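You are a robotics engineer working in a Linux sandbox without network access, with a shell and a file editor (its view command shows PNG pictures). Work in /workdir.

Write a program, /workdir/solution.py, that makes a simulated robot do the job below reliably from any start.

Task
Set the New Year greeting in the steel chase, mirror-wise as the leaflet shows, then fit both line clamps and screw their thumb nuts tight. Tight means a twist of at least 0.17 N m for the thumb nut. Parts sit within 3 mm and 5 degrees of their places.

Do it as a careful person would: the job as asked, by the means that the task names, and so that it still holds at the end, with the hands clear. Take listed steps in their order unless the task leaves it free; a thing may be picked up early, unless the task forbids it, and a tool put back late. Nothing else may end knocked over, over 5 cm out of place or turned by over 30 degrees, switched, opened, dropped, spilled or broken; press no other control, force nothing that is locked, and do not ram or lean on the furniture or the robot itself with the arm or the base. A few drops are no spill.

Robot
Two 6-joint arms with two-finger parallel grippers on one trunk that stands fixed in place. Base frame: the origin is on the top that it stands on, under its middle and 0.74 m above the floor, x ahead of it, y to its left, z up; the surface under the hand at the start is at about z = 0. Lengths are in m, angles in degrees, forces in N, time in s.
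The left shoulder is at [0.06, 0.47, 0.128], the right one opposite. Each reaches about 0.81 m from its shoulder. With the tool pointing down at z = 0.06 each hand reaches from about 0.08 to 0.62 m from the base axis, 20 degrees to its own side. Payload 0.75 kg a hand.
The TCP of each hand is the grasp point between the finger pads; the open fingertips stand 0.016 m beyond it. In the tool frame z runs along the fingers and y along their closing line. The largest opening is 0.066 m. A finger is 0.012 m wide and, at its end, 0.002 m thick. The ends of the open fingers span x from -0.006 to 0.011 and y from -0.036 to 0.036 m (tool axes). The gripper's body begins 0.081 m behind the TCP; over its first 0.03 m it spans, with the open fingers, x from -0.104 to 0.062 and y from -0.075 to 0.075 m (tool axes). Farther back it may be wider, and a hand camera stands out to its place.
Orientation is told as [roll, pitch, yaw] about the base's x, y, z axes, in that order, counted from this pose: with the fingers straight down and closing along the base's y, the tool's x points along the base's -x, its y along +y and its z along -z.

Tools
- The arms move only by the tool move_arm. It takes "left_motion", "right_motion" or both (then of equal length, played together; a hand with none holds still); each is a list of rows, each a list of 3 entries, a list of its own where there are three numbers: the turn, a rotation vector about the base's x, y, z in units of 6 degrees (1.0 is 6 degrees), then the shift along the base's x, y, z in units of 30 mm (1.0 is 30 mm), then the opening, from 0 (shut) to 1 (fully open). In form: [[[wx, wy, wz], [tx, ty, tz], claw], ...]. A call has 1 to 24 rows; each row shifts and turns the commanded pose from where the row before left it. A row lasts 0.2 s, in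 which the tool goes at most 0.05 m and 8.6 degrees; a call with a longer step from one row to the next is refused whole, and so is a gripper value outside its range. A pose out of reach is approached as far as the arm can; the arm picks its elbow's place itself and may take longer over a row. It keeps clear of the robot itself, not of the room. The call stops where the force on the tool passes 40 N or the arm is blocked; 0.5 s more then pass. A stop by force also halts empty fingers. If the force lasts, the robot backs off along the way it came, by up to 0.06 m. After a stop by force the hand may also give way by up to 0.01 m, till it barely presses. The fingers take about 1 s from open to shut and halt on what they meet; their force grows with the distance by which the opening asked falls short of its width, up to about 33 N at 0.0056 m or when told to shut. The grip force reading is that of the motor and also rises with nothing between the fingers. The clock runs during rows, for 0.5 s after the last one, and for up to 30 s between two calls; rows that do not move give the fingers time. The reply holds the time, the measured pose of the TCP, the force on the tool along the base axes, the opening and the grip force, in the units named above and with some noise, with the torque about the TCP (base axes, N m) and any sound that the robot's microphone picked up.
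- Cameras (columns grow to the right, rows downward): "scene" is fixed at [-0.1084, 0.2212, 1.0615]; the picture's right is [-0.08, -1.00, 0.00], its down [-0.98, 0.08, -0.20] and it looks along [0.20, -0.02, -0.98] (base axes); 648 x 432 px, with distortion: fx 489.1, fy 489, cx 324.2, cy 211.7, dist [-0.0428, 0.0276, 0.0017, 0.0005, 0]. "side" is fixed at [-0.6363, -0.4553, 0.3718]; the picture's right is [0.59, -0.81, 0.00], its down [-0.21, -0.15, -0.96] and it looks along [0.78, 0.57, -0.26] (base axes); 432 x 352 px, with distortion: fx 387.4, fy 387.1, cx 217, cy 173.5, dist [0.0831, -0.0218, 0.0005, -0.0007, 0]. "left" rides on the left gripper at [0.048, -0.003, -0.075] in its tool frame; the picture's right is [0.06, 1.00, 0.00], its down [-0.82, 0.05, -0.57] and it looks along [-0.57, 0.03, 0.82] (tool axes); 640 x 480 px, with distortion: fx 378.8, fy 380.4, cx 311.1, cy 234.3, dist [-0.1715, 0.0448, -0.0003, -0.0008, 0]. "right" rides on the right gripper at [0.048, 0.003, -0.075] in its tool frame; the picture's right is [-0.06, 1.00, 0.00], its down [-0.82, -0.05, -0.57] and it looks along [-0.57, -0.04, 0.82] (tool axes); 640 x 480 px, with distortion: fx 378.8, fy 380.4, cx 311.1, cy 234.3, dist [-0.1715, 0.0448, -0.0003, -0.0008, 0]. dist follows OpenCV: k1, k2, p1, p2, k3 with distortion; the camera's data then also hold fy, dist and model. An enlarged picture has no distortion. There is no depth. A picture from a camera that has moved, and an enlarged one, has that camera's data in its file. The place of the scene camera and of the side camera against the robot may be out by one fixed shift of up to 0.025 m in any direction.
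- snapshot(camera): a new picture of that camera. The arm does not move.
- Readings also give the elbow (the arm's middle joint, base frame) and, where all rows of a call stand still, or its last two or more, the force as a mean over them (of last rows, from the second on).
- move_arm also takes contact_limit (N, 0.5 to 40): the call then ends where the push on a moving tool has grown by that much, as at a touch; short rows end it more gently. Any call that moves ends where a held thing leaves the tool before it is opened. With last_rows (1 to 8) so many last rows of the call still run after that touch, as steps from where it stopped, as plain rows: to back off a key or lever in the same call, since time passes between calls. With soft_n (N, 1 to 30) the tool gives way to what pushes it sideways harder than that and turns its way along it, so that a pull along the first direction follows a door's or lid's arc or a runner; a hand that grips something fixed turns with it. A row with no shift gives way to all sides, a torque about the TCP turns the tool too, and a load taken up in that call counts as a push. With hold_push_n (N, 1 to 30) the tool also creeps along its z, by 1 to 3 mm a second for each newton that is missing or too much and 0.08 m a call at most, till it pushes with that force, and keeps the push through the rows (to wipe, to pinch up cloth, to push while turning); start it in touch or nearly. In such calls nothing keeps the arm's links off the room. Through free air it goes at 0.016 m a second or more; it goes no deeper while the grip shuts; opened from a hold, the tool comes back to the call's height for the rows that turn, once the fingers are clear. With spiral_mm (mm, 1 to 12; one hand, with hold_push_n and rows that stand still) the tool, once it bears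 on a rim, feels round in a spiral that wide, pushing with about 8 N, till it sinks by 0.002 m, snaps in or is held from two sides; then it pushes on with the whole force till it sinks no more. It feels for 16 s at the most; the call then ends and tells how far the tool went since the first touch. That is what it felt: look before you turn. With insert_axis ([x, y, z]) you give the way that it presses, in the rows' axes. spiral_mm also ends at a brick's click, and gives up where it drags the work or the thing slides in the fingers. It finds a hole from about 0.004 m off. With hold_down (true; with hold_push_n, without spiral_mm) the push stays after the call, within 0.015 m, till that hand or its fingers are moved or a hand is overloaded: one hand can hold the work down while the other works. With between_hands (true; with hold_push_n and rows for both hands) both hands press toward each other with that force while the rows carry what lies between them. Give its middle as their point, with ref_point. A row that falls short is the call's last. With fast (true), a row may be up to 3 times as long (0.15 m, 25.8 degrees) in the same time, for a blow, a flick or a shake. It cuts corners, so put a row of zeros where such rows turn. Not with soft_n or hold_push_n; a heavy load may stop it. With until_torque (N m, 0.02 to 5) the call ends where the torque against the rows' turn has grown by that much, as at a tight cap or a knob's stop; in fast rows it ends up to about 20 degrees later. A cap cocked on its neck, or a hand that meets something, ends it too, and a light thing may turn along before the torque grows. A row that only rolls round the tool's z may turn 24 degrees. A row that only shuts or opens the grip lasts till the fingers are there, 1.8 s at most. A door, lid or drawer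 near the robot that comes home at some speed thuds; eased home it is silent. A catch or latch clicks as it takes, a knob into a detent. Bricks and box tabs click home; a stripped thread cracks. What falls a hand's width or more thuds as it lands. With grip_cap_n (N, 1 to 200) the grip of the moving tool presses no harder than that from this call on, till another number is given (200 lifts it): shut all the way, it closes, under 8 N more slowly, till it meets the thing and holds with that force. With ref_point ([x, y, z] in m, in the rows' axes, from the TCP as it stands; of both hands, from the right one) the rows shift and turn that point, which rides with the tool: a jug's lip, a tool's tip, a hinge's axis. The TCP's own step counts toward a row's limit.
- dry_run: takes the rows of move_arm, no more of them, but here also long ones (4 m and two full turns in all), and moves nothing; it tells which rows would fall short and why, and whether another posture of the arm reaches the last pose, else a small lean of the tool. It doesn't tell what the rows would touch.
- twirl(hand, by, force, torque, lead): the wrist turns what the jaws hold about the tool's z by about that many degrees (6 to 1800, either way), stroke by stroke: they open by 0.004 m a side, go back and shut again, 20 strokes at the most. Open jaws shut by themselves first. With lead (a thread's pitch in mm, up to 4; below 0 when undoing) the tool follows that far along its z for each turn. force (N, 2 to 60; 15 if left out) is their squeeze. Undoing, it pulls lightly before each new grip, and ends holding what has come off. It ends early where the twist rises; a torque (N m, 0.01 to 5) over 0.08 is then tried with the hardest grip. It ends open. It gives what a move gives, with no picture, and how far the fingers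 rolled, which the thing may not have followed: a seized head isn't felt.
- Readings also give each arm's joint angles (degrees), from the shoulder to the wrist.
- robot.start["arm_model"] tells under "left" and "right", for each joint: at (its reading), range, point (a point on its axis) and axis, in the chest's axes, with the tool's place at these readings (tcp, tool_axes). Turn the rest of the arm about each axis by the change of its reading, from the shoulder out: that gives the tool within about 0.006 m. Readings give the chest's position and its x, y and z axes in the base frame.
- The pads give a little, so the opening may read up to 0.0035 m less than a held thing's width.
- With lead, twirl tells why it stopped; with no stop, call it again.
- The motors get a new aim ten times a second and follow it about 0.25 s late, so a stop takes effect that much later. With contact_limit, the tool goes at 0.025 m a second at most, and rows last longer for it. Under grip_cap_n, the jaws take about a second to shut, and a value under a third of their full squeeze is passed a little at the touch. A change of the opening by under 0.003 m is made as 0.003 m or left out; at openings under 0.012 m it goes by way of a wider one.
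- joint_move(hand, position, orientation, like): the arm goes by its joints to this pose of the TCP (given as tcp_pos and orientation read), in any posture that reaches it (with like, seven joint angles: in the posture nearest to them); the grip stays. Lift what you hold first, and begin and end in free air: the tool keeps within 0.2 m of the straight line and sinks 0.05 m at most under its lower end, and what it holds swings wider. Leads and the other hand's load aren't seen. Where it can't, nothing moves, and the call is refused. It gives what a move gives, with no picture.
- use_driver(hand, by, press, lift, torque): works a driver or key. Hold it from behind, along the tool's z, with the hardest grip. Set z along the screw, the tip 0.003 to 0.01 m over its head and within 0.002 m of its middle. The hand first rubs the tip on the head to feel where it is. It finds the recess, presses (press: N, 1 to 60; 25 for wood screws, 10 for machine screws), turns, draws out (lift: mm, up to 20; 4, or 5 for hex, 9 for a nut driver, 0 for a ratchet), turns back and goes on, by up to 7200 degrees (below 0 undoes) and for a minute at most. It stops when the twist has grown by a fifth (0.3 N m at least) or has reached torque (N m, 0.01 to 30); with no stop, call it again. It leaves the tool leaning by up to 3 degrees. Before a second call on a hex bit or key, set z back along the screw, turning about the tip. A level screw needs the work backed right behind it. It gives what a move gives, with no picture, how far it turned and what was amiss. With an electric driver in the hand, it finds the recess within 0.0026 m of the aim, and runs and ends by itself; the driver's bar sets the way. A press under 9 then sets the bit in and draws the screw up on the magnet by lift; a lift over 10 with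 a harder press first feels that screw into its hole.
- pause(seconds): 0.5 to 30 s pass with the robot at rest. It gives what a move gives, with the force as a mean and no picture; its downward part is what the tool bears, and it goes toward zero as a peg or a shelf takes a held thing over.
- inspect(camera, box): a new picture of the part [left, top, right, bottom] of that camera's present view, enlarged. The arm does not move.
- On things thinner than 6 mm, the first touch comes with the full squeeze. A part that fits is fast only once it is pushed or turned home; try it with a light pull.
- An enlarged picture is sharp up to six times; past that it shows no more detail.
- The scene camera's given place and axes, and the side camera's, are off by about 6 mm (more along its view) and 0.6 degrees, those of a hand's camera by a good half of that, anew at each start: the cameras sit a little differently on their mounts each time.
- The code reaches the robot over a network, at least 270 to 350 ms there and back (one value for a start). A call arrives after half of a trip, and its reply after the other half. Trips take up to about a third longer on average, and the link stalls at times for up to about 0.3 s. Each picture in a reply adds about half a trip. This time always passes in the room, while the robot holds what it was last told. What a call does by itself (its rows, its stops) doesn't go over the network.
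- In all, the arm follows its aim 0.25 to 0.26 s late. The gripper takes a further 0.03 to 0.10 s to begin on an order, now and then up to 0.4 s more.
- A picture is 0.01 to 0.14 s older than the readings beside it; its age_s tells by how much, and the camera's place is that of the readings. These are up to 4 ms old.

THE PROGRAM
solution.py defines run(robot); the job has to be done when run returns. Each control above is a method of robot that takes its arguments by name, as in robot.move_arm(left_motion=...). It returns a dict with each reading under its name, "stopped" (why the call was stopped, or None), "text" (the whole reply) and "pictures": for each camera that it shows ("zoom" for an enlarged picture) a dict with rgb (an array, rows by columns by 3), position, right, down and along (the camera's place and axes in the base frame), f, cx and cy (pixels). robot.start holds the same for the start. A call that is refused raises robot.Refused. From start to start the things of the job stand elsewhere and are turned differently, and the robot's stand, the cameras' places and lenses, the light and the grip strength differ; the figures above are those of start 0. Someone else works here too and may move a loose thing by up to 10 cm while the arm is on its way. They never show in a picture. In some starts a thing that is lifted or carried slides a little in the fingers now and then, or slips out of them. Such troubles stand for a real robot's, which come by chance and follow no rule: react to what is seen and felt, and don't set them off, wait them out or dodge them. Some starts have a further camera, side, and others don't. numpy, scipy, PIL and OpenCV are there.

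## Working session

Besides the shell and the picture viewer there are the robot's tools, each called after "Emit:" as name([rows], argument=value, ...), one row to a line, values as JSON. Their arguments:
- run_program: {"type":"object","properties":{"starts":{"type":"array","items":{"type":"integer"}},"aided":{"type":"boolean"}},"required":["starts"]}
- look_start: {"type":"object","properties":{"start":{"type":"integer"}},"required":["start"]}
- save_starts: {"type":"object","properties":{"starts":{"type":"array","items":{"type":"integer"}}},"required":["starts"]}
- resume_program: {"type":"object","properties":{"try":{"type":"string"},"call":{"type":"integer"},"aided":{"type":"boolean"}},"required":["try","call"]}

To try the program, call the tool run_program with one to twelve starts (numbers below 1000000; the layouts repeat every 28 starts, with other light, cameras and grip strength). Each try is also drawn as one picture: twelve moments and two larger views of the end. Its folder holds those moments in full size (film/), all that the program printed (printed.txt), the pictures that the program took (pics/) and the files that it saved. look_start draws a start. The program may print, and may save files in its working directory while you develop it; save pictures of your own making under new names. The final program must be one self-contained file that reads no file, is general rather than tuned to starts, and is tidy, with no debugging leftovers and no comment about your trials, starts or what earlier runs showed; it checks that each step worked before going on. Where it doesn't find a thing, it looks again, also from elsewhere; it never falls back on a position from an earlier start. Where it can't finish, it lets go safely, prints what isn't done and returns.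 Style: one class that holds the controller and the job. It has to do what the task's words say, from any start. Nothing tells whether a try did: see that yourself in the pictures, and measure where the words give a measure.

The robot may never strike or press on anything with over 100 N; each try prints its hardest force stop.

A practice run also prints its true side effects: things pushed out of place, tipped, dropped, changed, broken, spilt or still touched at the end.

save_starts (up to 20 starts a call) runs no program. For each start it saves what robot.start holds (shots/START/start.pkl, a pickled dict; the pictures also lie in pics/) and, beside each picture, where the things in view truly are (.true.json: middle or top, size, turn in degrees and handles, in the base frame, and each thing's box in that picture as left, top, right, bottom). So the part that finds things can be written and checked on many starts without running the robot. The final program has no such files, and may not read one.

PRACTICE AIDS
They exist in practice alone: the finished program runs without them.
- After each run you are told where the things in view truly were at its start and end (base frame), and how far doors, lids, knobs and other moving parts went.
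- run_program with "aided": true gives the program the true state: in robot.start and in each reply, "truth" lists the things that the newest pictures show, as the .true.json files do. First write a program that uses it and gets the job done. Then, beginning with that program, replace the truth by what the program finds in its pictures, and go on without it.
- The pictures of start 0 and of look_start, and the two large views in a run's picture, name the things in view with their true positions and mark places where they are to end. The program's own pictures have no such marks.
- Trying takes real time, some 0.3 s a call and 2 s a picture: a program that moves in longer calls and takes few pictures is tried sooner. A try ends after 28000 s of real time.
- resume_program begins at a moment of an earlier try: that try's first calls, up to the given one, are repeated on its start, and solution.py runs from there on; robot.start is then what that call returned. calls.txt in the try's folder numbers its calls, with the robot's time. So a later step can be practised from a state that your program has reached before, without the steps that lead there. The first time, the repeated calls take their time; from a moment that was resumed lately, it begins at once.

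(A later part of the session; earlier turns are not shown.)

Emit:
run_program(starts=[1093,1098,1099,1100,1101], aided=true)

```text
start 1093: the program ran to its end; ended at 1096 s after 817 calls; force stops 0; side effects: none; picture: runs/050_start1093/film.png
truly, at the start (base frame, m): steel type chase middle [0.221, -0.006, 0.015], turned -119.0 degrees; blank spacer middle [0.211, -0.186, 0.017], turned -86.0 degrees; letter h type middle [0.177, 0.324, 0.019], turned -66.0 degrees; letter a type middle [0.107, 0.235, 0.019], turned -66.0 degrees; letter p type middle [0.161, -0.19, 0.019], turned -86.0 degrees; letter p type middle [0.04, 0.262, 0.019], turned -66.0 degrees; letter y type middle [0.174, 0.208, 0.019], turned -66.0 degrees; blank spacer middle [0.083, 0.167, 0.017], turned -66.0 degrees; line clamp middle [0.207, 0.255, 0.013], turned -66.0 degrees; star type middle [0.165, -0.242, 0.019], turned -86.0 degrees; figure two type middle [0.214, -0.238, 0.019], turned -86.0 degrees; figure nought type middle [0.119, -0.297, 0.019], turned -86.0 degrees; figure two type middle [0.061, 0.215, 0.019], turned -66.0 degrees; figure seven type middle [0.111, -0.193, 0.019], turned -86.0 degrees; star type middle [0.086, 0.283, 0.019], turned -66.0 degrees; line clamp middle [0.262, -0.21, 0.013], turned -86.0 degrees
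truly, at the end (base frame, m): steel type chase middle [0.221, -0.006, 0.015], turned -119.0 degrees; blank spacer middle [0.217, -0.056, 0.018], turned -119.0 degrees; letter h type middle [0.224, -0.045, 0.02], turned -119.0 degrees; letter a type middle [0.232, -0.029, 0.02], turned -119.0 degrees; letter p type middle [0.24, -0.015, 0.02], turned -119.0 degrees; letter p type middle [0.247, -0.003, 0.02], turned -118.0 degrees; letter y type middle [0.254, 0.011, 0.02], turned -118.0 degrees; blank spacer middle [0.261, 0.023, 0.018], turned -119.0 degrees; line clamp middle [0.275, 0.049, 0.014], turned 61.0 degrees; star type middle [0.184, -0.029, 0.02], turned -119.0 degrees; figure two type middle [0.206, 0.012, 0.02], turned -119.0 degrees; figure nought type middle [0.2, 0.0, 0.02], turned -119.0 degrees; figure two type middle [0.193, -0.013, 0.02], turned -119.0 degrees; figure seven type middle [0.213, 0.024, 0.02], turned -119.0 degrees; star type middle [0.222, 0.039, 0.02], turned -119.0 degrees; line clamp middle [0.167, -0.059, 0.014], turned -119.0 degrees
The greeting is set, both clamps are fitted and both nuts are tight.
worst [1.3 1.  0. ]
cpu 98 setbacks 4 ['212:the P is not where it was']

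start 1098: the program ran to its end; ended at 1031 s after 777 calls; force stops 0; side effects: none; picture: runs/050_start1098/film.png
truly, at the start (base frame, m): steel type chase middle [0.189, 0.041, 0.015], turned -99.0 degrees; blank spacer middle [0.072, -0.143, 0.017], turned -92.0 degrees; letter h type middle [0.215, 0.316, 0.019], turned -89.0 degrees; letter a type middle [0.116, 0.263, 0.019], turned -89.0 degrees; letter p type middle [0.022, -0.142, 0.019], turned -92.0 degrees; letter p type middle [0.065, 0.314, 0.019], turned -89.0 degrees; letter y type middle [0.167, 0.212, 0.019], turned -89.0 degrees; blank spacer middle [0.067, 0.21, 0.017], turned -89.0 degrees; line clamp middle [0.217, 0.242, 0.013], turned -89.0 degrees; star type middle [0.021, -0.194, 0.019], turned -92.0 degrees; figure two type middle [0.071, -0.195, 0.019], turned -92.0 degrees; figure nought type middle [-0.031, -0.244, 0.019], turned -92.0 degrees; figure two type middle [0.066, 0.262, 0.019], turned -89.0 degrees; figure seven type middle [-0.028, -0.14, 0.019], turned -92.0 degrees; star type middle [0.115, 0.315, 0.019], turned -89.0 degrees; line clamp middle [0.121, -0.172, 0.013], turned -92.0 degrees
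truly, at the end (base frame, m): steel type chase middle [0.189, 0.041, 0.015], turned -99.0 degrees; blank spacer middle [0.216, 0.083, 0.018], turned -99.0 degrees; letter h type middle [0.205, 0.006, 0.02], turned -99.0 degrees; letter a type middle [0.208, 0.023, 0.02], turned -99.0 degrees; letter p type middle [0.21, 0.039, 0.02], turned -99.0 degrees; letter p type middle [0.212, 0.054, 0.02], turned -99.0 degrees; letter y type middle [0.214, 0.069, 0.02], turned -98.0 degrees; blank spacer middle [0.203, -0.007, 0.018], turned -99.0 degrees; line clamp middle [0.221, 0.112, 0.014], turned 81.0 degrees; star type middle [0.163, 0.007, 0.02], turned -98.0 degrees; figure two type middle [0.166, 0.026, 0.02], turned -99.0 degrees; figure nought type middle [0.167, 0.039, 0.02], turned -99.0 degrees; figure two type middle [0.17, 0.053, 0.02], turned -99.0 degrees; figure seven type middle [0.171, 0.066, 0.02], turned -99.0 degrees; star type middle [0.174, 0.084, 0.02], turned -99.0 degrees; line clamp middle [0.157, -0.028, 0.014], turned -99.0 degrees
The greeting is set, both clamps are fitted and both nuts are tight.
worst [1.8 1.  0. ]
cpu 86 setbacks 4 ['511:the star has been moved', '543:the star is not where it was', '550:the left arm does not get there', '553:the left arm does not get there']

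start 1099: the program ran to its end; ended at 1010 s after 779 calls; force stops 0; side effects: none; picture: runs/050_start1099/film.png
truly, at the start (base frame, m): steel type chase middle [0.185, 0.007, 0.015], turned -86.0 degrees; blank spacer middle [0.092, -0.155, 0.017], turned -88.0 degrees; letter h type middle [0.235, 0.335, 0.019], turned -73.0 degrees; letter a type middle [0.154, 0.256, 0.019], turned -73.0 degrees; letter p type middle [0.042, -0.156, 0.019], turned -88.0 degrees; letter p type middle [0.091, 0.292, 0.019], turned -73.0 degrees; letter y type middle [0.217, 0.221, 0.019], turned -73.0 degrees; blank spacer middle [0.121, 0.192, 0.017], turned -73.0 degrees; line clamp middle [0.256, 0.263, 0.013], turned -73.0 degrees; star type middle [0.043, -0.208, 0.019], turned -88.0 degrees; figure two type middle [0.093, -0.207, 0.019], turned -88.0 degrees; figure nought type middle [-0.005, -0.261, 0.019], turned -88.0 degrees; figure two type middle [0.106, 0.242, 0.019], turned -73.0 degrees; figure seven type middle [-0.008, -0.158, 0.019], turned -88.0 degrees; star type middle [0.139, 0.306, 0.019], turned -73.0 degrees; line clamp middle [0.142, -0.181, 0.013], turned -88.0 degrees
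truly, at the end (base frame, m): steel type chase middle [0.185, 0.007, 0.015], turned -86.0 degrees; blank spacer middle [0.209, -0.037, 0.018], turned -86.0 degrees; letter h type middle [0.209, -0.024, 0.02], turned -86.0 degrees; letter a type middle [0.207, -0.007, 0.02], turned -86.0 degrees; letter p type middle [0.206, 0.009, 0.02], turned -86.0 degrees; letter p type middle [0.205, 0.024, 0.02], turned -86.0 degrees; letter y type middle [0.204, 0.039, 0.02], turned -86.0 degrees; blank spacer middle [0.203, 0.052, 0.018], turned -86.0 degrees; line clamp middle [0.201, 0.081, 0.014], turned 94.0 degrees; star type middle [0.167, -0.032, 0.02], turned -86.0 degrees; figure two type middle [0.164, 0.014, 0.02], turned -85.0 degrees; figure nought type middle [0.165, 0.0, 0.02], turned -85.0 degrees; figure two type middle [0.165, -0.014, 0.02], turned -85.0 degrees; figure seven type middle [0.162, 0.027, 0.02], turned -85.0 degrees; star type middle [0.161, 0.045, 0.02], turned -86.0 degrees; line clamp middle [0.169, -0.068, 0.014], turned -86.0 degrees
The greeting is set, both clamps are fitted and both nuts are tight.
worst [1. 1. 0.]
cpu 93 setbacks 4 ['282:the 7 is not where it was', '412:the space is not where it was', '432:stopped in row 3 (left hand): the held thing left ', '508:the space lay on its side']

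start 1100: the program ran to its end; ended at 2696 s after 1626 calls; force stops 0; side effects: none; picture: runs/050_start1100/film.png
truly, at the start (base frame, m): steel type chase middle [0.243, 0.047, 0.015], turned -106.0 degrees; blank spacer middle [0.308, -0.145, 0.017], turned -83.0 degrees; letter h type middle [0.35, 0.375, 0.019], turned -81.0 degrees; letter a type middle [0.26, 0.307, 0.019], turned -81.0 degrees; letter p type middle [0.258, -0.151, 0.019], turned -83.0 degrees; letter p type middle [0.202, 0.351, 0.019], turned -81.0 degrees; letter y type middle [0.317, 0.264, 0.019], turned -81.0 degrees; blank spacer middle [0.219, 0.248, 0.017], turned -81.0 degrees; line clamp middle [0.362, 0.301, 0.013], turned -81.0 degrees; star type middle [0.265, -0.203, 0.019], turned -83.0 degrees; figure two type middle [0.314, -0.197, 0.019], turned -83.0 degrees; figure nought type middle [0.222, -0.261, 0.019], turned -83.0 degrees; figure two type middle [0.21, 0.299, 0.019], turned -81.0 degrees; figure seven type middle [0.209, -0.158, 0.019], turned -83.0 degrees; star type middle [0.251, 0.359, 0.019], turned -81.0 degrees; line clamp middle [0.361, -0.166, 0.013], turned -83.0 degrees
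truly, at the end (base frame, m): steel type chase middle [0.243, 0.047, 0.015], turned -106.0 degrees; blank spacer middle [0.275, 0.084, 0.021], turned -106.0 degrees; letter h type middle [0.255, 0.01, 0.02], turned -106.0 degrees; letter a type middle [0.259, 0.026, 0.02], turned -106.0 degrees; letter p type middle [0.267, 0.056, 0.02], turned -106.0 degrees; letter p type middle [0.264, 0.042, 0.02], turned -106.0 degrees; letter y type middle [0.272, 0.07, 0.02], turned -106.0 degrees; blank spacer middle [0.251, -0.003, 0.018], turned -106.0 degrees; line clamp middle [0.362, 0.301, 0.013], turned -81.0 degrees; star type middle [0.212, 0.015, 0.02], turned -106.0 degrees; figure two type middle [0.218, 0.034, 0.02], turned -106.0 degrees; figure nought type middle [0.221, 0.047, 0.02], turned -106.0 degrees; figure two type middle [0.225, 0.061, 0.02], turned -106.0 degrees; figure seven type middle [0.229, 0.073, 0.02], turned -106.0 degrees; star type middle [0.234, 0.091, 0.02], turned -106.0 degrees; line clamp middle [0.361, -0.166, 0.013], turned -83.0 degrees
Stopped (not to be found: space). Not done: space of the line HAPPY, clamp of the line HAPPY, clamp of the line 2027, nut of the line HAPPY, nut of the line 2027
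worst [216.8 155.   46. ]
cpu 769 setbacks 5 ['419:the space is not where it was', '587:the fingers did not take the lump squarely', '1105:not to be found: space', '1622:not to be found: space', '1622:not to be found: space']

start 1101: the program ran to its end; ended at 936 s after 725 calls; force stops 0; side effects: none; picture: runs/050_start1101/film.png
truly, at the start (base frame, m): steel type chase middle [0.159, 0.067, 0.015], turned -124.0 degrees; blank spacer middle [0.247, -0.156, 0.017], turned -95.0 degrees; letter h type middle [0.327, 0.371, 0.019], turned -90.0 degrees; letter a type middle [0.226, 0.319, 0.019], turned -90.0 degrees; letter p type middle [0.197, -0.151, 0.019], turned -95.0 degrees; letter p type middle [0.177, 0.371, 0.019], turned -90.0 degrees; letter y type middle [0.276, 0.267, 0.019], turned -90.0 degrees; blank spacer middle [0.176, 0.267, 0.017], turned -90.0 degrees; line clamp middle [0.326, 0.296, 0.013], turned -90.0 degrees; star type middle [0.193, -0.203, 0.019], turned -95.0 degrees; figure two type middle [0.243, -0.207, 0.019], turned -95.0 degrees; figure nought type middle [0.138, -0.25, 0.019], turned -95.0 degrees; figure two type middle [0.176, 0.319, 0.019], turned -90.0 degrees; figure seven type middle [0.148, -0.147, 0.019], turned -95.0 degrees; star type middle [0.227, 0.371, 0.019], turned -90.0 degrees; line clamp middle [0.295, -0.188, 0.013], turned -95.0 degrees
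truly, at the end (base frame, m): steel type chase middle [0.159, 0.067, 0.015], turned -124.0 degrees; blank spacer middle [0.201, 0.092, 0.018], turned -125.0 degrees; letter h type middle [0.158, 0.028, 0.02], turned -124.0 degrees; letter a type middle [0.168, 0.043, 0.02], turned -124.0 degrees; letter p type middle [0.177, 0.056, 0.02], turned -124.0 degrees; letter p type middle [0.185, 0.068, 0.02], turned -124.0 degrees; letter y type middle [0.194, 0.081, 0.02], turned -124.0 degrees; blank spacer middle [0.151, 0.017, 0.018], turned -124.0 degrees; line clamp middle [0.218, 0.117, 0.014], turned 56.0 degrees; star type middle [0.12, 0.048, 0.02], turned -124.0 degrees; figure two type middle [0.13, 0.063, 0.02], turned -124.0 degrees; figure nought type middle [0.138, 0.075, 0.02], turned -124.0 degrees; figure two type middle [0.146, 0.086, 0.02], turned -124.0 degrees; figure seven type middle [0.153, 0.097, 0.02], turned -124.0 degrees; star type middle [0.163, 0.112, 0.02], turned -124.0 degrees; line clamp middle [0.1, 0.018, 0.014], turned -124.0 degrees
The greeting is set, both clamps are fitted and both nuts are tight.
worst [1.4 1.  0. ]
cpu 92 setbacks 4 ['177:the P is not where it was', '222:the P is not where it was', '237:the fingers did not take the lump squarely', '719:the right arm does not get there']
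```

```bash
cd /workdir && grep -E "DROP|SETBACK|LUMP|plan.*lump" runs/050_start1100/notes.txt | cut -c1-150 | head -40; cat dev/show.py | head -30; python - <<'E'
import pickle
D=pickle.load(open('/workdir/runs/050_start1100/log.pkl','rb'));print([p for p in D['pics'] if 405<p<470])
E
```

```text
[259 358s] DROP space 6
[419 567s] SETBACK the space is not where it was
[580 857s]  LUMP space [476.  -60.9] [474.9 -74.2   0.  -95.1] [20.6  9. ] true clamp [ 361. -166.   13.] tilt 0
[581 857s]  plan right lump cost 7.3 head -90 tilt 30 [464.3 -73.2] -> [ 312.2 -197.3    7. ] J [ -33.   52. -104.] [ 0. 91. -0.]
[587 867s] SETBACK the fingers did not take the lump squarely
[644 960s]  LUMP space [ 493.6 -127.1] none true clamp [ 361. -166.   13.] tilt 0
[668 1003s]  LUMP space [275.6  89.2] none true space [275.  84.  21.] tilt 46
[993 1566s]  LUMP space [267.6  84.9] none true space [275.  84.  21.] tilt 46
[1105 1768s] SETBACK not to be found: space
[1181 1892s]  LUMP space [275.8  88.9] none true space [275.  84.  21.] tilt 46
[1474 2415s]  LUMP space [306.2 132.4] none true space [275.  84.  21.] tilt 46
[1502 2462s]  LUMP space [215.3 -45.3] none true space [251.  -3.  18.] tilt 0
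[1622 2688s] SETBACK not to be found: space
[1622 2688s] SETBACK not to be found: space
# show.py RUN cols width call[:kind] ... : pictures with fitted outlines, optionally cropped round the kind
import sys;sys.path.insert(0,'/workdir/dev')
from lib import *
R=Run(sys.argv[1]);ims=[]
for a in sys.argv[4:]:
    c,_,k=a.partition(':');c=int(c);p=R.pic(c);im=cv2.imread(R.files[c]);S=1;o=np.zeros(2)
    fs=[f for f in R.fits if f['call']==c and f['kind'] not in('camera','fingers')]
    if k:
        f=[f for f in fs if f['kind']==k.rstrip('-')][-1];px=project(p,apply(f['seen'],[(0,0,SIZES[f['kind']][2])]))[0]
        o=np.clip(px-(107,80),0,(640-214,480-160)).astype(int);S=3
        im=cv2.resize(im[o[1]:o[1]+160,o[0]:o[0]+214],None,fx=3,fy=3,interpolation=cv2.INTER_CUBIC)
    if not k.endswith('-'):
      for f in fs:
        for x in (project(p,apply(f['seen'],shape_of(f['kind']).points))-o+.5)*S-.5:
            if abs(x).max()<3000: cv2.circle(im,tuple(np.round(x).astype(int)),1,(0,0,255) if f['kind']!='chase' else (0,255,255),-1)
    cv2.putText(im,a,(5,20),0,.7,(255,0,255),2);ims.append(im)
mont(ims,int(sys.argv[2]),int(sys.argv[3]))
[409, 416, 418, 419, 423, 427, 431, 435, 439, 443, 447, 451, 455, 462, 466]
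```

```bash
cd /workdir && python dev/show.py 050_start1100 2 560 419:space- 668 580 >/dev/null 2>&1; ls -la tmp/m.png
```

```text
-rw-r--r-- 1 agent agent 903924 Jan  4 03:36 tmp/m.png
```

View /workdir/tmp/m.png

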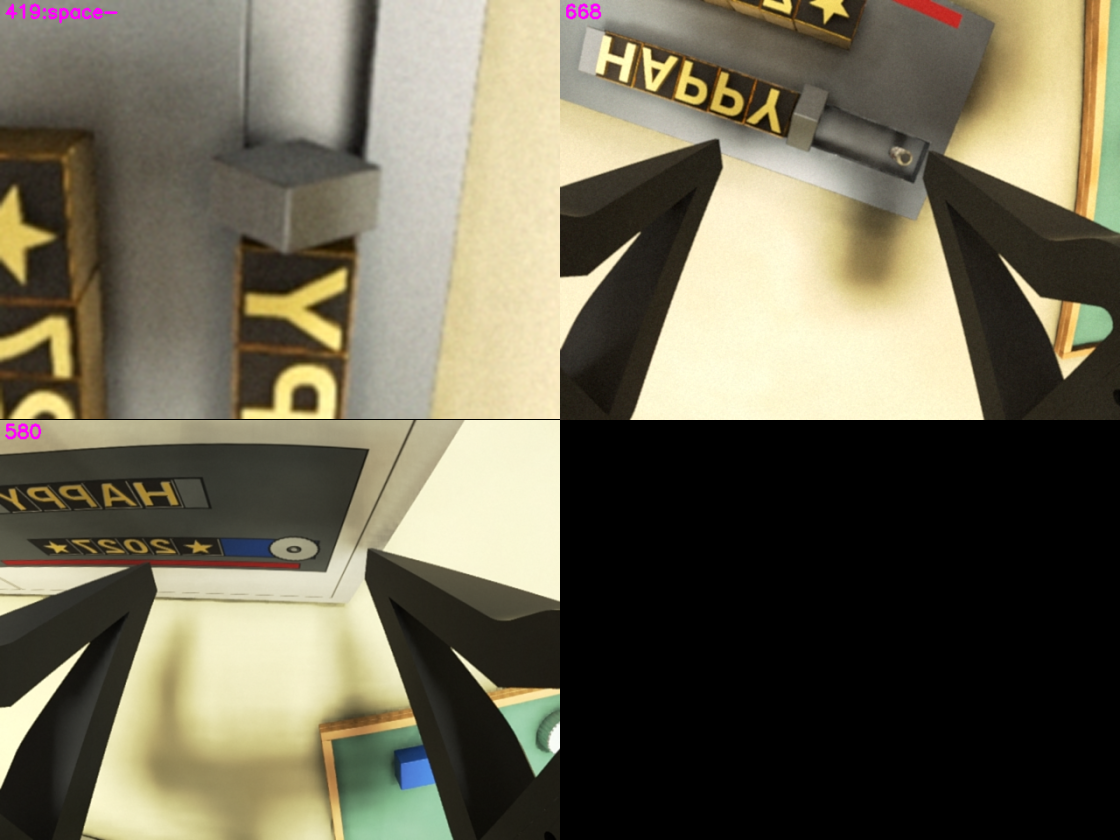

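```bash
cd /workdir && cat src/a_head.py
```

```text
"""Set "HAPPY 2027" mirror-wise in the chase, fit both line clamps and tighten their nuts.

Lengths are in millimetres and poses are 4x4 matrices. A thing's frame lies in the middle of its
foot, x along the line of type and y toward the head of the letter.

One Kalman filter holds the joint offsets of both arms, the seats of the hand cameras and the poses
of all things. It is fed by fitting known outlines to the edges in the hand cameras' pictures.
"""
import re
from collections import namedtuple
from contextlib import suppress
from itertools import product
from types import SimpleNamespace as Record

import cv2
import numpy as np
from scipy.linalg import block_diag
from scipy.ndimage import binary_fill_holes
from scipy.spatial.transform import Rotation

# The two lines, each from the closed end of its slot; `way` is the side of that end along x.
LINES = (Record(name="HAPPY", y=21.0, way=1, kinds=("space", "H", "A", "P", "P", "Y", "space")),
         Record(name="2027", y=-21.0, way=-1, kinds=("star", "7", "2", "0", "2", "star")))
NUT_TORQUE = 0.17

CHASE_TOP, SLOT_FLOOR, SLOT_HALF, SLOT_END, SLOT_BACK = 16.0, 8.0, 9.5, 51.0, 97.0
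STUD_X, STUD_TOP, PITCH = 86.0, 29.0, 1.0
NUT_START, NUT_SEAT = 26.5, 20.0
FELT, DEPTH, RELIEF, CLAMP_HOLE = 7.0, 17.7, 2.2, 12.3
SIZES = {"chase": (210.0, 92.0, CHASE_TOP), "space": (9.8, DEPTH, 19.0),
         "clamp": (45.5, DEPTH, 12.0), "nut": (24.6, 24.6, 8.0)}
WIDTHS = {"H": 17.0, "A": 17.5, "P": 14.3, "Y": 16.2, "star": 22.8, "2": 13.6, "0": 13.9,
          "7": 12.9, "6": 14.7, "R": 15.2, "V": 18.0}
SIZES.update({kind: (width, DEPTH, 23.0) for kind, width in WIDTHS.items()})
PIECES = [kind for kind in SIZES if kind != "chase"]
SIZES["slab"] = SIZES["space"][::-1]  # a space that lies flat
REPEATS = {"H": 180, "0": 180, "space": 180, "slab": 180, "nut": 10}  # degrees after which it looks the same
GRIP_DEPTHS = {"space": 9.0, "clamp": 6.0, "nut": 6.0, **dict.fromkeys(WIDTHS, 11.0)}

# Outlines of the raised, mirrored faces; the face lies to the left, and "/" begins a counter.
GLYPHS = {
    "H": "-7.1,7.2 -7.1,-7.2 -3.5,-7.2 -3.5,-1 3.5,-1 3.5,-7.2 7.1,-7.2 7.1,7.2 3.5,7.2 3.5,1.5 "
         "-3.5,1.5 -3.5,7.2",
    "A": "-1.9,7.2 -7.35,-7.2 -4.25,-7.2 -2.8,-3.5 2.8,-3.5 4.25,-7.2 7.35,-7.2 1.9,7.2 / "
         "0,4.9 2.1,-1.2 -2.1,-1.2",
    "P": "-4.3,6.2 -5.3,5.1 -5.8,3.4 -5.7,1.4 -4.9,-.4 -3.6,-1.5 -2,-2.1 2.75,-2.1 2.75,-7.2 "
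         "5.75,-7.2 5.75,7.2 -1.5,7.2 -3.1,6.9 / "
         "2.75,4.8 2.75,.2 -1,.2 -2.2,.8 -2.8,2.1 -2.7,3.6 -2,4.4 -.8,4.8",
    "Y": "-6.75,7.2 -1.55,-1.3 -1.55,-7.2 1.55,-7.2 1.55,-1.3 6.75,7.2 3.55,7.2 0,1.2 -3.55,7.2",
    "star": "-7.55,1.8 -3.15,-1.8 -4.7,-7.15 0,-4.05 4.7,-7.15 3.15,-1.8 7.55,1.8 1.95,2 0,7.2 "
            "-1.95,2",
    "2": "-3.4,6.5 -4.5,5.5 -5.1,4.2 -5,1.8 -3.7,-.1 .4,-3.2 1.7,-4.8 -5.35,-4.8 -5.35,-7.2 "
         "5.35,-7.2 5.35,-5.2 4.5,-3.7 2.4,-1.6 -1.2,1.4 -2.1,3 -1.7,4.2 -.4,4.9 1.3,4.6 2.2,3 "
         "5.25,3.1 4.7,5.1 3.2,6.6 1.3,7.2 -1.6,7.1",
    "0": "0,7.25 -2.6,6.75 -4.25,5.5 -5.2,3.5 -5.6,0 -5.2,-3.5 -4.15,-5.5 -2.5,-6.75 0,-7.25 "
         "2.5,-6.75 4.15,-5.5 5.2,-3.5 5.6,0 5.2,3.5 4.25,5.5 2.6,6.75 / "
         "0,5.1 1.3,4.7 2.05,3.4 2.35,0 2.05,-3.4 1.3,-4.6 0,-5 -1.3,-4.6 -2.05,-3.4 -2.35,0 "
         "-2.05,3.4 -1.3,4.7",
    "7": "-5.05,7.2 -5.05,4.9 -2.7,1.2 -1.3,-1.6 -.45,-4.2 -.15,-7.2 2.85,-7.2 2.6,-4.4 1.75,-1.7 "
         ".55,.6 -2.25,4.85 5.05,4.85 5.05,7.2",
    "6": "-2.2,7 -4.4,6 -5.4,4 -2.4,3.6 -1.2,4.9 .9,4.8 2.3,3.2 2.6,.7 -.2,2 -3.8,1.4 -5.7,-.8 "
         "-5.8,-3.8 -3.8,-6.4 -.6,-7.2 3.2,-6.4 5.5,-3.4 5.9,1.4 4.4,5.2 1.6,7 / "
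         "-.8,-.1 1.5,-.4 2.4,-2.2 1.8,-4.2 0,-5 -2,-4.2 -2.5,-2",
    "R": "-3.9,6.4 -5.2,4.7 -5.5,2.1 -4.6,.2 -2.6,-1.2 -6.1,-7.2 -3.1,-7.2 .1,-1.7 3.25,-1.7 "
         "3.25,-7.2 6.1,-7.2 6.1,7.2 -1.3,7.2 / -2.5,3.8 -1.1,4.8 3.25,4.8 3.25,.6 -1.3,.6 -2.7,2.1",
    "V": "-7.6,7.2 -1.75,-7.2 1.75,-7.2 7.6,7.2 4.1,7.2 0,-4.6 -4.1,7.2",
}

# What grows toward the inside of an outline, as a mix of red, green and blue; "any" has no sign.
COLOURS = {"light": (.58, .58, .58), "dark": (-.58, -.58, -.58), "red": (1, -.5, -.5),
           "steel": (-.5, -.5, 1), "blue": (-1, 0, 1), "green": (-1, 1, 0), "any": (0, 0, 0)}

# The gripper, in the tool frame. Finger edges: outer, tip, tip and back, for a shut +y finger.
FULL_OPENING, WRIST = 66.0, 200.0
TIP = np.array([3.5, 0.0, 15.3])
FINGER_EDGES = (((14.2, 15.7, -14), (8.7, 1.6, 15.5)), ((9.5, 0, 15.37), (-1, -.11, 15.2)),
                ((-1, -.11, 15.2), (-11.9, 2.96, -14)))
FINGER_COVER = ((11, -1, 17), (-2, -1, 17), (-26, 4, -40), (-44, 4, -85), (-44, 90, -85), (14, 75, -30),
                (17, 22, -22), (11, 3, 17))
FINGER_HULL = ((-3, 15.3, 4), (4, 15.3, 4), (11, 15.3, 4), (-7, 0, 6), (12, 0, 8), (-13, -15, 10), (15, -15, 16),
               (-22, -30, 16), (22, -30, 22), (-30, -45, 25), (30, -45, 25))  # x, z and thickness
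BODY = np.array([(x, y, -81) for x in (-104, 62, -90, 48) for y in range(-75, 76, 10)]
                + [(65, y, -63) for y in range(-20, 21, 10)], float)
DOWN = np.diag([-1.0, 1.0, -1.0, 1.0])
JOINTS = [0, 1, 3, 4, 5, 6]
DEGREE = np.pi / 180
CARRY, HIGH = 75.0, 130.0

# Degrees by which each joint's command has to lead it against gravity and against friction, with the
# wrist 400 mm from the shoulder, and what is added to that for each 150 mm more.
SAG = np.array([(0, 0), (-1.2, -.6), (-.2, .1), (0, 0), (-.05, -.1), (0, 0)])
FRICTION = np.array([(.13, 0), (1, .24), (.4, 0), (.02, 0), (.22, 0), (.1, 0)])

# The points of the table that a survey may have to look at.
GRID = np.mgrid[-140:660:20, -560:580:20]
TABLE = GRID.reshape(2, -1).T.astype(float)

# What looks like a fallen piece; it is `sure` where its outline cannot be mistaken.
Stray = namedtuple("Stray", "kind pose sides sure")


def shift(x=0.0, y=0.0, z=0.0):
    pose = np.eye(4)
    pose[:3, 3] = x, y, z
    return pose


def step_pose(step):
    """The pose that a shift and a rotation vector stand for."""
    pose = shift(*step[:3])
    pose[:3, :3] = cv2.Rodrigues(np.array(step[3:], float))[0]
    return pose


def pose_step(pose):
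    return np.r_[pose[:3, 3], Rotation.from_matrix(pose[:3, :3]).as_rotvec()]


def turn(axis, degrees):
    return step_pose(np.eye(6)[3 + "xyz".index(axis)] * degrees * DEGREE)


def frame(axes, position):
    """A pose from three roughly square axes and a position."""
    left, _, right = np.linalg.svd(np.array(axes, float).T)
    pose = shift(*position)
    pose[:3, :3] = left @ right
    return pose


def invert(pose):
    return np.linalg.inv(pose)


def apply(pose, points):
    return np.asarray(points, float) @ pose[:3, :3].T + pose[:3, 3]


def adjoint(pose):
    axes = pose[:3, :3]
    return np.block([[axes, np.cross(pose[:3, 3], axes.T).T], [np.zeros((3, 3)), axes]])


def difference(pose, other):
    """The shift and the turn about base axes that lead from `other` to `pose`."""
    return np.r_[pose[:3, 3] - other[:3, 3], pose_step(pose @ invert(other))[3:]]


def displaced(pose, step):
    moved = step_pose(np.r_[0, 0, 0, step[3:]]) @ pose
    moved[:3, 3] = pose[:3, 3] + step[:3]
    return moved


def bearing(vector):
    return np.degrees(np.arctan2(vector[1], vector[0]))


def wrap(degrees):
    return (degrees + 180) % 360 - 180


def distances(points, others):
    """How far each of `points` lies from the nearest of `others`, seen from above."""
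    others = np.reshape(others, (-1, 2))
    return np.linalg.norm(np.asarray(points)[..., None, :2] - others, axis=-1).min(-1, initial=1000)


def hand_pose(heading, tilt, tip=TIP):
    """The tool's pose with its tip at the origin; a tilt leans it back, toward its camera."""
    return turn("z", heading) @ turn("y", -tilt) @ DOWN @ shift(*np.negative(tip))


def spread(shifts, degrees):
    return np.r_[np.broadcast_to(shifts, 3), np.broadcast_to(degrees, 3) * DEGREE]


def rectangle(x0, x1, y0, y1):
    return np.array([(x0, y0), (x1, y0), (x1, y1), (x0, y1)], float)


def circle(x, radius):
    angles = np.arange(24) * np.pi / 12
    return np.c_[x + radius * np.cos(angles), radius * np.sin(angles)]


def box_corners(size):
    foot = rectangle(-size[0] / 2, size[0] / 2, -size[1] / 2, size[1] / 2)
    return np.r_[np.c_[foot, np.zeros(4)], np.c_[foot, np.full(4, size[2])]]


def outline(polygon, z, colour, spacing, weight=1.0, near=1.0):
    """Edge samples round a polygon: point, tangent, colour, weight, and weight on the near side."""
    samples = []
    for start, end in zip(polygon, np.roll(polygon, -1, 0)):
        length = np.linalg.norm(end - start)
        count = max(1, round(length / spacing))
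        for part in (np.arange(count) + .5) / count:
            samples.append([*(start + part * (end - start)), z, *((end - start) / length), 0,
                            *COLOURS[colour], weight, weight * near])
    return samples


def make_shape(samples, size):
    samples = np.array(samples)
    return Record(points=samples[:, :3], tangents=samples[:, 3:6], colours=samples[:, 6:9],
                  weights=samples[:, 9], near=samples[:, 10], size=np.array(size))


def glyph_loops(kind):
    return [np.array([corner.split(",") for corner in loop.split()], float) for loop in GLYPHS[kind].split("/")]


def glyph_picture(kind, offset, half, cell):
    fine = np.zeros((4 * (2 * half + 1),) * 2, np.float32)
    loops = [((loop + offset) / cell + half) * 4 + 1.5 for loop in glyph_loops(kind)]
    cv2.fillPoly(fine, [np.round(loop).astype(np.int32) for loop in loops], 1)
    return cv2.GaussianBlur(cv2.resize(fine, None, fx=.25, fy=.25, interpolation=cv2.INTER_AREA), (0, 0), 1)


def shape_of(kind):
    """The edges by which a thing is known, all in the plane of its top."""
    width, depth, top = SIZES[kind]
    rim = rectangle(-width / 2, width / 2, -depth / 2, depth / 2)
    if kind == "chase":
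        samples = outline(rim, top, "steel", 3)
        samples += outline(rectangle(-90, 90, -42.55, -36.5), top, "red", 3)
        for line in LINES:
            ends = sorted((line.way * SLOT_END, -line.way * SLOT_BACK))
            slot = rectangle(*ends, line.y - SLOT_HALF, line.y + SLOT_HALF)
            samples += outline(slot, top, "any", 3, .2)
    elif kind == "clamp":
        samples = outline(rim, top, "blue", 1.5, near=0) + outline(rim, top, "any", 3, .3)
        samples += outline(circle(CLAMP_HOLE, 3.7)[::-1], top, "light", 1, near=.4)
    elif kind == "nut":
        samples = outline(circle(0, width / 2 - .3), top, "any", 1.5, .5)
        samples += outline(circle(0, 3.3), top, "any", 1, 1.5)
    elif kind in ("space", "slab"):
        samples = outline(rim - .15 * np.sign(rim), top, "any", 1)
    else:
        samples = []
        for polygon in glyph_loops(kind):
            samples += outline(polygon, top, "light", 1.2, near=.15)
        samples += outline(rim, top - RELIEF, "any", 2, .3, near=.3)
    return make_shape(samples, SIZES[kind])


def finger_shape(opening):
    """The edges of both fingertips as the hand's camera sees them against the table."""
    samples = []
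    for side in (-1, 1):
        for edge in FINGER_EDGES:
            start, end = (np.array(edge) + (0, opening / 2, 0)) * (1, side, 1)
            tangent = side * (end - start) / np.linalg.norm(end - start)
            samples += [[*(start + part * (end - start)), *tangent, *COLOURS["dark"], 1, 1]
                        for part in np.linspace(.12, .88, 10)]
    return make_shape(samples, (0, 0, 0))


def project(picture, points):
    """Pixels of points that are given in the camera's frame."""
    depth = np.maximum(points[..., 2], 1.0)
    x, y = points[..., 0] / depth, points[..., 1] / depth
    k1, k2, p1, p2, k3 = picture.dist
    r2 = np.minimum(x * x + y * y, 2.0)
    gain = 1 + r2 * (k1 + r2 * (k2 + r2 * k3))
    return np.stack([x * gain + 2 * p1 * x * y + p2 * (r2 + 2 * x * x),
                     y * gain + p1 * (r2 + 2 * y * y) + 2 * p2 * x * y], -1) * picture.focal + picture.centre


def sample(image, pixels, outside=None):
    grid = pixels.reshape(len(pixels), -1, 2).astype(np.float32)
    border = cv2.BORDER_REPLICATE if outside is None else cv2.BORDER_CONSTANT
    values = cv2.remap(image, grid, None, cv2.INTER_LINEAR, borderMode=border, borderValue=outside or 0)
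    return values.reshape(pixels.shape[:-1] + image.shape[2:])


def cover(mask, pixels):
    cv2.fillPoly(mask, [np.round(np.clip(pixels, -3000, 3000)).astype(np.int32)], 0)


def is_felt(colours):
    red, green, blue = np.moveaxis(colours, -1, 0)
    return (green > 1.15 * red + 1) & (green > 1.02 * blue)


def has_colour(kind, colours, cooler):
    """Which colours are those of a kind of piece: blue, brass, or a grey that much cooler than the table."""
    red, green, blue = np.moveaxis(colours + 12, -1, 0)
    if kind == "clamp":
        return (blue > 1.5 * red) & (blue > 1.18 * green)
    if kind in GLYPHS:
        return (blue < .62 * green) & (red > .95 * green)
    table = (red > .95 * green) & (blue < .9 * red) & (blue > .65 * red)
    warmth = np.median((blue / red)[table]) if table.mean() > .1 else .8
    return (blue > cooler * warmth * red) & (blue < 1.5 * red) & ~is_felt(colours) & (green > 45)


def new_step(kind, line, place, before):
    return Record(kind=kind, line=line, place=place, before=before, thing=None, tried=False, done=False, proved=False)


def job_steps():
    """All types, then the clamps, then the nuts, each with its place in the chase."""
    types, clamps, nuts = [], [], []
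    for line in LINES:
        edge, before = SLOT_END, None
        for kind in line.kinds:
            edge -= SIZES[kind][0] + .2
            place = shift(line.way * (edge + SIZES[kind][0] / 2), line.y, SLOT_FLOOR)
            types.append(new_step(kind, line, place, before))
            before = types[-1]
        stud = shift(-line.way * STUD_X, line.y) @ turn("z", 90 + 90 * line.way)
        clamps.append(new_step("clamp", line, stud @ shift(-CLAMP_HOLE, 0, SLOT_FLOOR), before))
        nuts.append(new_step("nut", line, stud @ shift(z=NUT_START), None))
    return types + clamps + nuts
```

```bash
cd /workdir && sed -n 132,386p src/b_core.py
```

```text
    def take_readings(self, reply):
        for arm in self.arms:
            reading = shift(*np.array(reply[arm.name + "_tcp_pos"]) * 1000)
            reading[:3, :3] = Rotation.from_euler("xyz", reply[arm.name + "_orientation"], True).as_matrix()
            reading = reading @ DOWN
            if arm.reading is not None:
                moved = np.linalg.norm(difference(reading, arm.reading) * spread(1, 100 / DEGREE))
                keep = np.exp(-moved / 150)
                arm.play.value = step_pose(keep * pose_step(arm.play.value))
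                self.fade(arm.play, keep, spread(.5, .15))
            arm.reading = reading
            arm.joints = np.radians(reply[arm.name + "_joint angles"])[JOINTS]
            arm.opening = reply[arm.name + "_opening"] * 1000

    def expect(self, arm, thing):
        """A thing's pose before the hand's camera, and its slope by the unknowns. None is the tool."""
        slope = np.zeros((6, len(self.covariance)))
        in_tool = np.eye(4)
        if thing:
            slope[:, thing.pose.rows] = np.eye(6)
            in_tool = thing.pose.value
        if thing and thing.carrier is self.chase:
            slope[:, self.chase.pose.rows] = adjoint(invert(thing.pose.value))
        if thing and thing.carrier is not arm:
            in_tool = invert(self.tool(arm)) @ self.where(thing)
            slope[:, arm.play.rows] = -adjoint(invert(in_tool))
            twists = self.kinematics(arm, arm.joints + arm.offsets.value)[1]
            slope[:, arm.offsets.rows] = -adjoint(invert(self.where(thing))) @ twists
        seen = invert(arm.seat.value) @ in_tool
        slope[:, arm.seat.rows] = -adjoint(invert(seen))
        return seen, slope

    def learn(self, slope, prior, fit):
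        """Take in a fit that moved an expected pose, which was uncertain by `prior`."""
        gain = self.covariance @ slope.T @ np.linalg.inv(prior)
        self.covariance -= gain @ (prior - fit.covariance) @ gain.T
        self.covariance = (self.covariance + self.covariance.T) / 2
        change = gain @ fit.step
        for unknown in self.unknowns:
            part = change[unknown.rows]
            unknown.value = unknown.value + part if unknown.value.ndim == 1 else unknown.value @ step_pose(part)

    # ------------------------------------------------------------------ seeing

    @staticmethod
    def as_picture(data, arm=None):
        image = cv2.GaussianBlur(data["rgb"].astype(np.float32), (0, 0), .7)
        return Record(image=image, clear=np.ones(image.shape[:2], np.float32), arm=arm,
                      focal=np.array([data["f"], data.get("fy", data["f"])]),
                      centre=np.array([data["cx"], data["cy"]]), dist=data.get("dist", (0,) * 5),
                      place=frame([data["right"], data["down"], data["along"]], np.array(data["position"]) * 1000))

    def look(self, arm):
        picture = self.as_picture(self.robot.snapshot(camera=arm.name)["pictures"][arm.name], arm)
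        arm.reading = picture.place @ invert(arm.mount)
        return picture

    def camera(self, picture):
        return self.tool(picture.arm) @ picture.arm.seat.value if picture.arm else picture.place

    def unhidden(self, picture, level=np.inf):
        """The part of a picture that neither the fingers nor pieces that stand out above `level` cover."""
        mask, arm = picture.clear.copy(), picture.arm
        if arm:
            for side in (-1, 1):
                finger = (np.array(FINGER_COVER) + (0, arm.opening / 2, 0)) * (1, side, 1)
                cover(mask, project(picture, apply(invert(arm.seat.value), finger)))
        for thing in self.pieces():
            if self.top(thing) > level + 2.5:
                self.blank(picture, mask, self.where(thing), thing.size, level)
        return cv2.erode(mask, np.ones((3, 3)))

    def blank(self, picture, mask, pose, size, level=0.0):
        """Take out of a mask what a box covers with its part above `level`."""
        corners = apply(pose, box_corners(np.add(size, (1.5, 1.5, .5))))
        corners[:, 2] = np.maximum(corners[:, 2], level)
        corners = apply(invert(self.camera(picture)), corners)
        if corners[:, 2].min() > 20:
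            cover(mask, cv2.convexHull(project(picture, corners).astype(np.float32))[:, 0])

    @staticmethod
    def overhead(picture, mask, plane, half, cell):
        """A plane (given before the camera) as seen from straight above, and where it is seen."""
        steps = np.arange(-half, half + 1) * cell
        points = apply(plane, np.dstack([*np.meshgrid(steps, steps), np.zeros((len(steps),) * 2)]))
        pixels = project(picture, points)
        blur = .4 * cell * picture.focal[0] / np.linalg.norm(plane[:3, 3])
        image = cv2.GaussianBlur(picture.image, (0, 0), max(blur, .3))
        return sample(image, pixels), sample(mask, pixels, 0) * (points[..., 2] > 20)

    def search(self, picture, mask, seen, kind, reach, angles, cell):
        """Score a kind of thing at all shifts up to `reach` from `seen`; gives best scores and angles."""
        shape = self.shapes[kind]
        core = int(np.hypot(*shape.size[:2]) / 2 / cell) + 2
        image, clear = self.overhead(picture, mask, seen @ shift(z=shape.size[2]), int(reach / cell) + core, cell)
        image = cv2.GaussianBlur(image, (0, 0), .7)
        slopes = (np.gradient(image, axis=1) + 1j * np.gradient(image, axis=0)) * clear[..., None]
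        floor = 1.5 + .03 * image.mean(2)
        fields = []
        for colour in np.unique(shape.colours, axis=0):
            if colour.any():
                field = slopes @ colour / np.hypot(np.abs(slopes @ colour), floor)
            else:
                field = (slopes ** 2).sum(2) / ((np.abs(slopes) ** 2).sum(2) + floor ** 2)
            fields.append((np.dstack([field.real, field.imag]).astype(np.float32),
                           (shape.colours == colour).all(1), 1 if colour.any() else 2))
        scores = []
        for angle in angles:
            twist = np.exp(1j * angle * DEGREE)
            spots = (shape.points @ (1, 1j, 0)) * twist / cell + core * (1 + 1j)
            normals = (shape.tangents @ (1, 1j, 0)) * twist * 1j
            score = 0
            for field, chosen, power in fields:
                kernel = np.zeros((2 * core + 1,) * 2, complex)
                cells = np.round(spots.imag[chosen]).astype(int), np.round(spots.real[chosen]).astype(int)
                np.add.at(kernel, cells, normals[chosen] ** power * shape.weights[chosen])
                score = score + cv2.matchTemplate(field, np.dstack([kernel.real, kernel.imag]).astype(np.float32),
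                                                  cv2.TM_CCORR)
            scores.append(score / shape.weights.sum())
        return np.max(scores, 0), np.asarray(angles)[np.argmax(scores, 0)]

    @staticmethod
    def peaks(scores, angles, cell, count, apart=8.0):
        """The best places of a search, each as its score and its pose from where the search began."""
        scores, found = scores.copy(), []
        for _ in range(count):
            row, column = np.unravel_index(scores.argmax(), scores.shape)
            x, y = (np.array([column, row]) - len(scores) // 2) * cell
            found.append((scores[row, column], shift(x, y) @ turn("z", angles[row, column])))
            cv2.circle(scores, (int(column), int(row)), int(apart / cell), -1, -1)
        return found

    @staticmethod
    def edges(picture, mask, shape, seen, span):
        """For each sample of an outline, the nearest edge in the picture that has the right colours."""
        points = apply(seen, shape.points)
        pixels = project(picture, points)
        tangents = project(picture, apply(seen, shape.points + .1 * shape.tangents)) - pixels
        tangents /= np.linalg.norm(tangents, axis=1, keepdims=True) + 1e-12
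        normals = tangents[:, ::-1] * (1, -1)
        across, along = np.arange(-span - 1.5, span + 1.6, .5), np.linspace(-2.4, 2.4, 5)
        profiles = sample(picture.image, pixels[:, None, None] + across[:, None, None] * normals[:, None, None]
                          + along[:, None] * tangents[:, None, None]).mean(2)
        steps, across = profiles[:, 4:] - profiles[:, :-4], across[3:-3]
        rises = np.where(shape.colours.any(1)[:, None], np.einsum("nsc,nc->ns", steps, shape.colours),
                         np.linalg.norm(steps, axis=2))
        if span > 5:
            # In a wide search, a shadow or a dark wall must not pass for an edge that is known by its hue.
            hues = np.einsum("nsc,nc->ns", profiles, shape.colours) / (profiles.mean(2) + 5)
            tinted = np.ptp(shape.colours, axis=1) > 0
            rises[tinted] = np.minimum(rises, 200 * (hues[:, 4:] - hues[:, :-4]))[tinted]
        before, rise, after = rises[:, :-2], rises[:, 1:-1], rises[:, 2:]
        merit = np.where((rise >= before) & (rise >= after), rise * np.exp(-.5 * (across / span) ** 2), 0)
        best = np.arange(len(points)), merit.argmax(1)
        offsets = across[best[1]] + .25 * (before - after)[best] / np.minimum((before - 2 * rise + after)[best], -1e-6)
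        eye = invert(seen)[:3, 3] - shape.points
        facing = np.cross(shape.tangents, eye)[:, 2] / np.linalg.norm(eye, axis=1)
        shown = (sample(mask, pixels[None], 0)[0] > .99) & (points[:, 2] > 20)
        return Record(normals=normals, pixels=pixels + offsets[:, None] * normals, shown=shown,
                      weights=np.where(facing < -.08, shape.near, shape.weights) * shown,
                      found=np.clip(merit[best] / 8 - .4, 0, 1), contrast=np.tanh(steps[:, 1:-1][best].mean(1) / 40))

    def fit(self, picture, mask, shape, seen, expected, covariance, spans):
        """Draw an outline onto the picture's edges, starting at `seen` and held by what is expected.

        Glare makes bright things look larger, by `bloom` pixels all round; that is fitted too.
        """
        stiffness, bloom = block_diag(np.linalg.inv(covariance), 1 / .3 ** 2), 0.0
        for span in spans:
            edges = self.edges(picture, mask, shape, seen, span)
            for _ in range(3):
                errors, *nudged = [((project(picture, apply(seen, shape.points + nudge)) - edges.pixels)
                                    * edges.normals).sum(1) for nudge in np.r_[np.zeros((1, 3)), .01 * np.eye(3)]]
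                slope = (np.array(nudged) - errors).T / .01
                slope = np.c_[slope, np.cross(shape.points, slope), -edges.contrast]
                errors -= bloom * edges.contrast
                trust = edges.weights * edges.found / (1 + (errors / max(.25 * span, .5)) ** 2) ** 1.5 / .7 ** 2
                curvature = slope.T @ (slope * trust[:, None]) + stiffness
                pull = slope.T @ (trust * errors) + stiffness @ np.r_[pose_step(invert(expected) @ seen), bloom]
                change = -np.linalg.solve(curvature, pull)
                seen, bloom = seen @ step_pose(change[:6]), bloom + change[6]
        step = pose_step(invert(expected) @ seen)
        return Record(seen=seen, step=step, covariance=np.linalg.inv(curvature)[:6, :6], bloom=bloom,
                      surprise=np.sqrt(step @ stiffness[:6, :6] @ step),
                      share=edges.weights @ (edges.found * (np.abs(errors) < 1.2)) / max(edges.weights.sum(), 1e-6),
                      shown=np.average(edges.shown, weights=shape.weights))

    def likeness(self, picture, mask, kind, seen):
        """How much the top inside a fitted outline looks like that kind of piece, up to 1."""
        width, depth, top = SIZES[kind]
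        image, clear = self.overhead(picture, mask, seen @ shift(z=top), 24, .5)
        grid = np.dstack(np.meshgrid(*[np.arange(-24, 25) * .5] * 2))
        if kind in GLYPHS:
            # The face is bright and the shoulder below it dark; the walls between them are left out.
            eye = invert(seen)[:3, 3] - (0, 0, top - RELIEF)
            drop = RELIEF * eye[:2] / eye[2]
            face, *walls = [glyph_picture(kind, part * drop, 24, .5) for part in (0, .5, 1)]
            shoulder = (np.abs(grid - drop) < (width / 2 - .9, depth / 2 - .9)).all(2)
            inside = (face > .7) | shoulder & (np.max(walls, 0) < face + .2)
        elif kind == "nut":
            inside = np.abs(np.linalg.norm(grid, axis=2) - 7.5) < 3
        else:
            inside = (np.abs(grid) < (width / 2 - 1, depth / 2 - 1)).all(2)
        inside &= clear > .99
        if inside.sum() < 80:
            return 0.0
        colours = image[inside] + 12
        if kind in GLYPHS:
            return np.nan_to_num(np.corrcoef(np.log(colours[:, :2].sum(1)), face[inside])[0, 1])
        red, green, blue = colours.T
        if kind == "clamp":
            return np.mean((blue > 1.12 * red) & (blue > .98 * green))
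        return np.mean(~is_felt(colours) & (blue < 1.65 * red) & (blue > .7 * np.maximum(red, green)))

    def seek(self, picture, thing, reach, angles):
        """The pose before the camera at which a thing shows best, within reach of where it is expected."""
        expected, mask = self.expect(picture.arm, thing)[0], self.unhidden(picture, self.top(thing))
        if thing is self.chase:
            return expected @ self.peaks(*self.search(picture, mask, expected, "chase", reach, angles, 2), 2, 1)[0][1]
        peaks = self.peaks(*self.search(picture, mask, expected, thing.kind, reach, angles, .7), .7, 6, 1.5)
        prior, rated = np.diag(spread((1, .3, 1), (.6, 1.5, .5)) ** 2), []
        for place in [np.eye(4)] + [place for _, place in peaks]:
            fit = self.fit(picture, mask, self.shapes[thing.kind], *[expected @ place] * 2, prior, (4, 3, 2, 2))
            likeness = max(self.likeness(picture, mask, thing.kind, fit.seen), 0)
            into_pads = abs((fit.seen - expected)[0, 3]) * (thing.carrier is picture.arm)
            rated.append((fit.share * likeness ** 2 - np.linalg.norm(place[:3, 3]) / 100 - into_pads / 16, fit.seen))
        return max(rated, key=lambda pair: pair[0])[1]

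    def track(self, picture, thing, reach=0.0, angles=(0,), least=.6):
        """Measure a thing, if need be after a search round where it is expected; tells if it is there."""
        expected, slope = self.expect(picture.arm, thing)
        mask, large = self.unhidden(picture, self.top(thing)), thing is self.chase
        seen = self.seek(picture, thing, reach, angles) if reach else expected
        # An outline that is a little too large or small passes for a nearer or farther thing.
        ray = np.r_[invert(expected)[:3, 3] - (0, 0, thing.size[2]), 0, 0, 0] * .3 / thing.size[:2].min()
        prior = slope @ self.covariance @ slope.T + np.outer(ray, ray) + np.diag(spread(.1, .05) ** 2)
        fit = self.fit(picture, mask, self.shapes[thing.kind], seen, expected, prior, (12, 8) * large + (5, 3, 2, 2))
        good = (fit.share >= least and fit.shown > (.04 if large and reach < 10 else .15) and fit.surprise < 8
                and (large or self.likeness(picture, mask, thing.kind, fit.seen) > .6))
        if good:
            self.learn(slope, prior, fit)
        return good

    def track_fingers(self, picture):
        """Measure how the camera sits on its hand by the fingertips in its picture."""
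        expected, slope = self.expect(picture.arm, None)
        prior, shape = slope @ self.covariance @ slope.T, finger_shape(picture.arm.opening)
        fits = [self.fit(picture, picture.clear, shape, shift(x, y) @ expected, expected, prior,
                         (18, 12, 8, 5, 3, 2)) for x in (-2, 2) for y in (-4, 0, 4)]
        fit = max(fits, key=lambda fit: fit.share)
        if fit.share > .8:
            self.learn(slope, prior, fit)
        return fit.share > .8

    def surfaces(self, picture, mask, pose, size):
```

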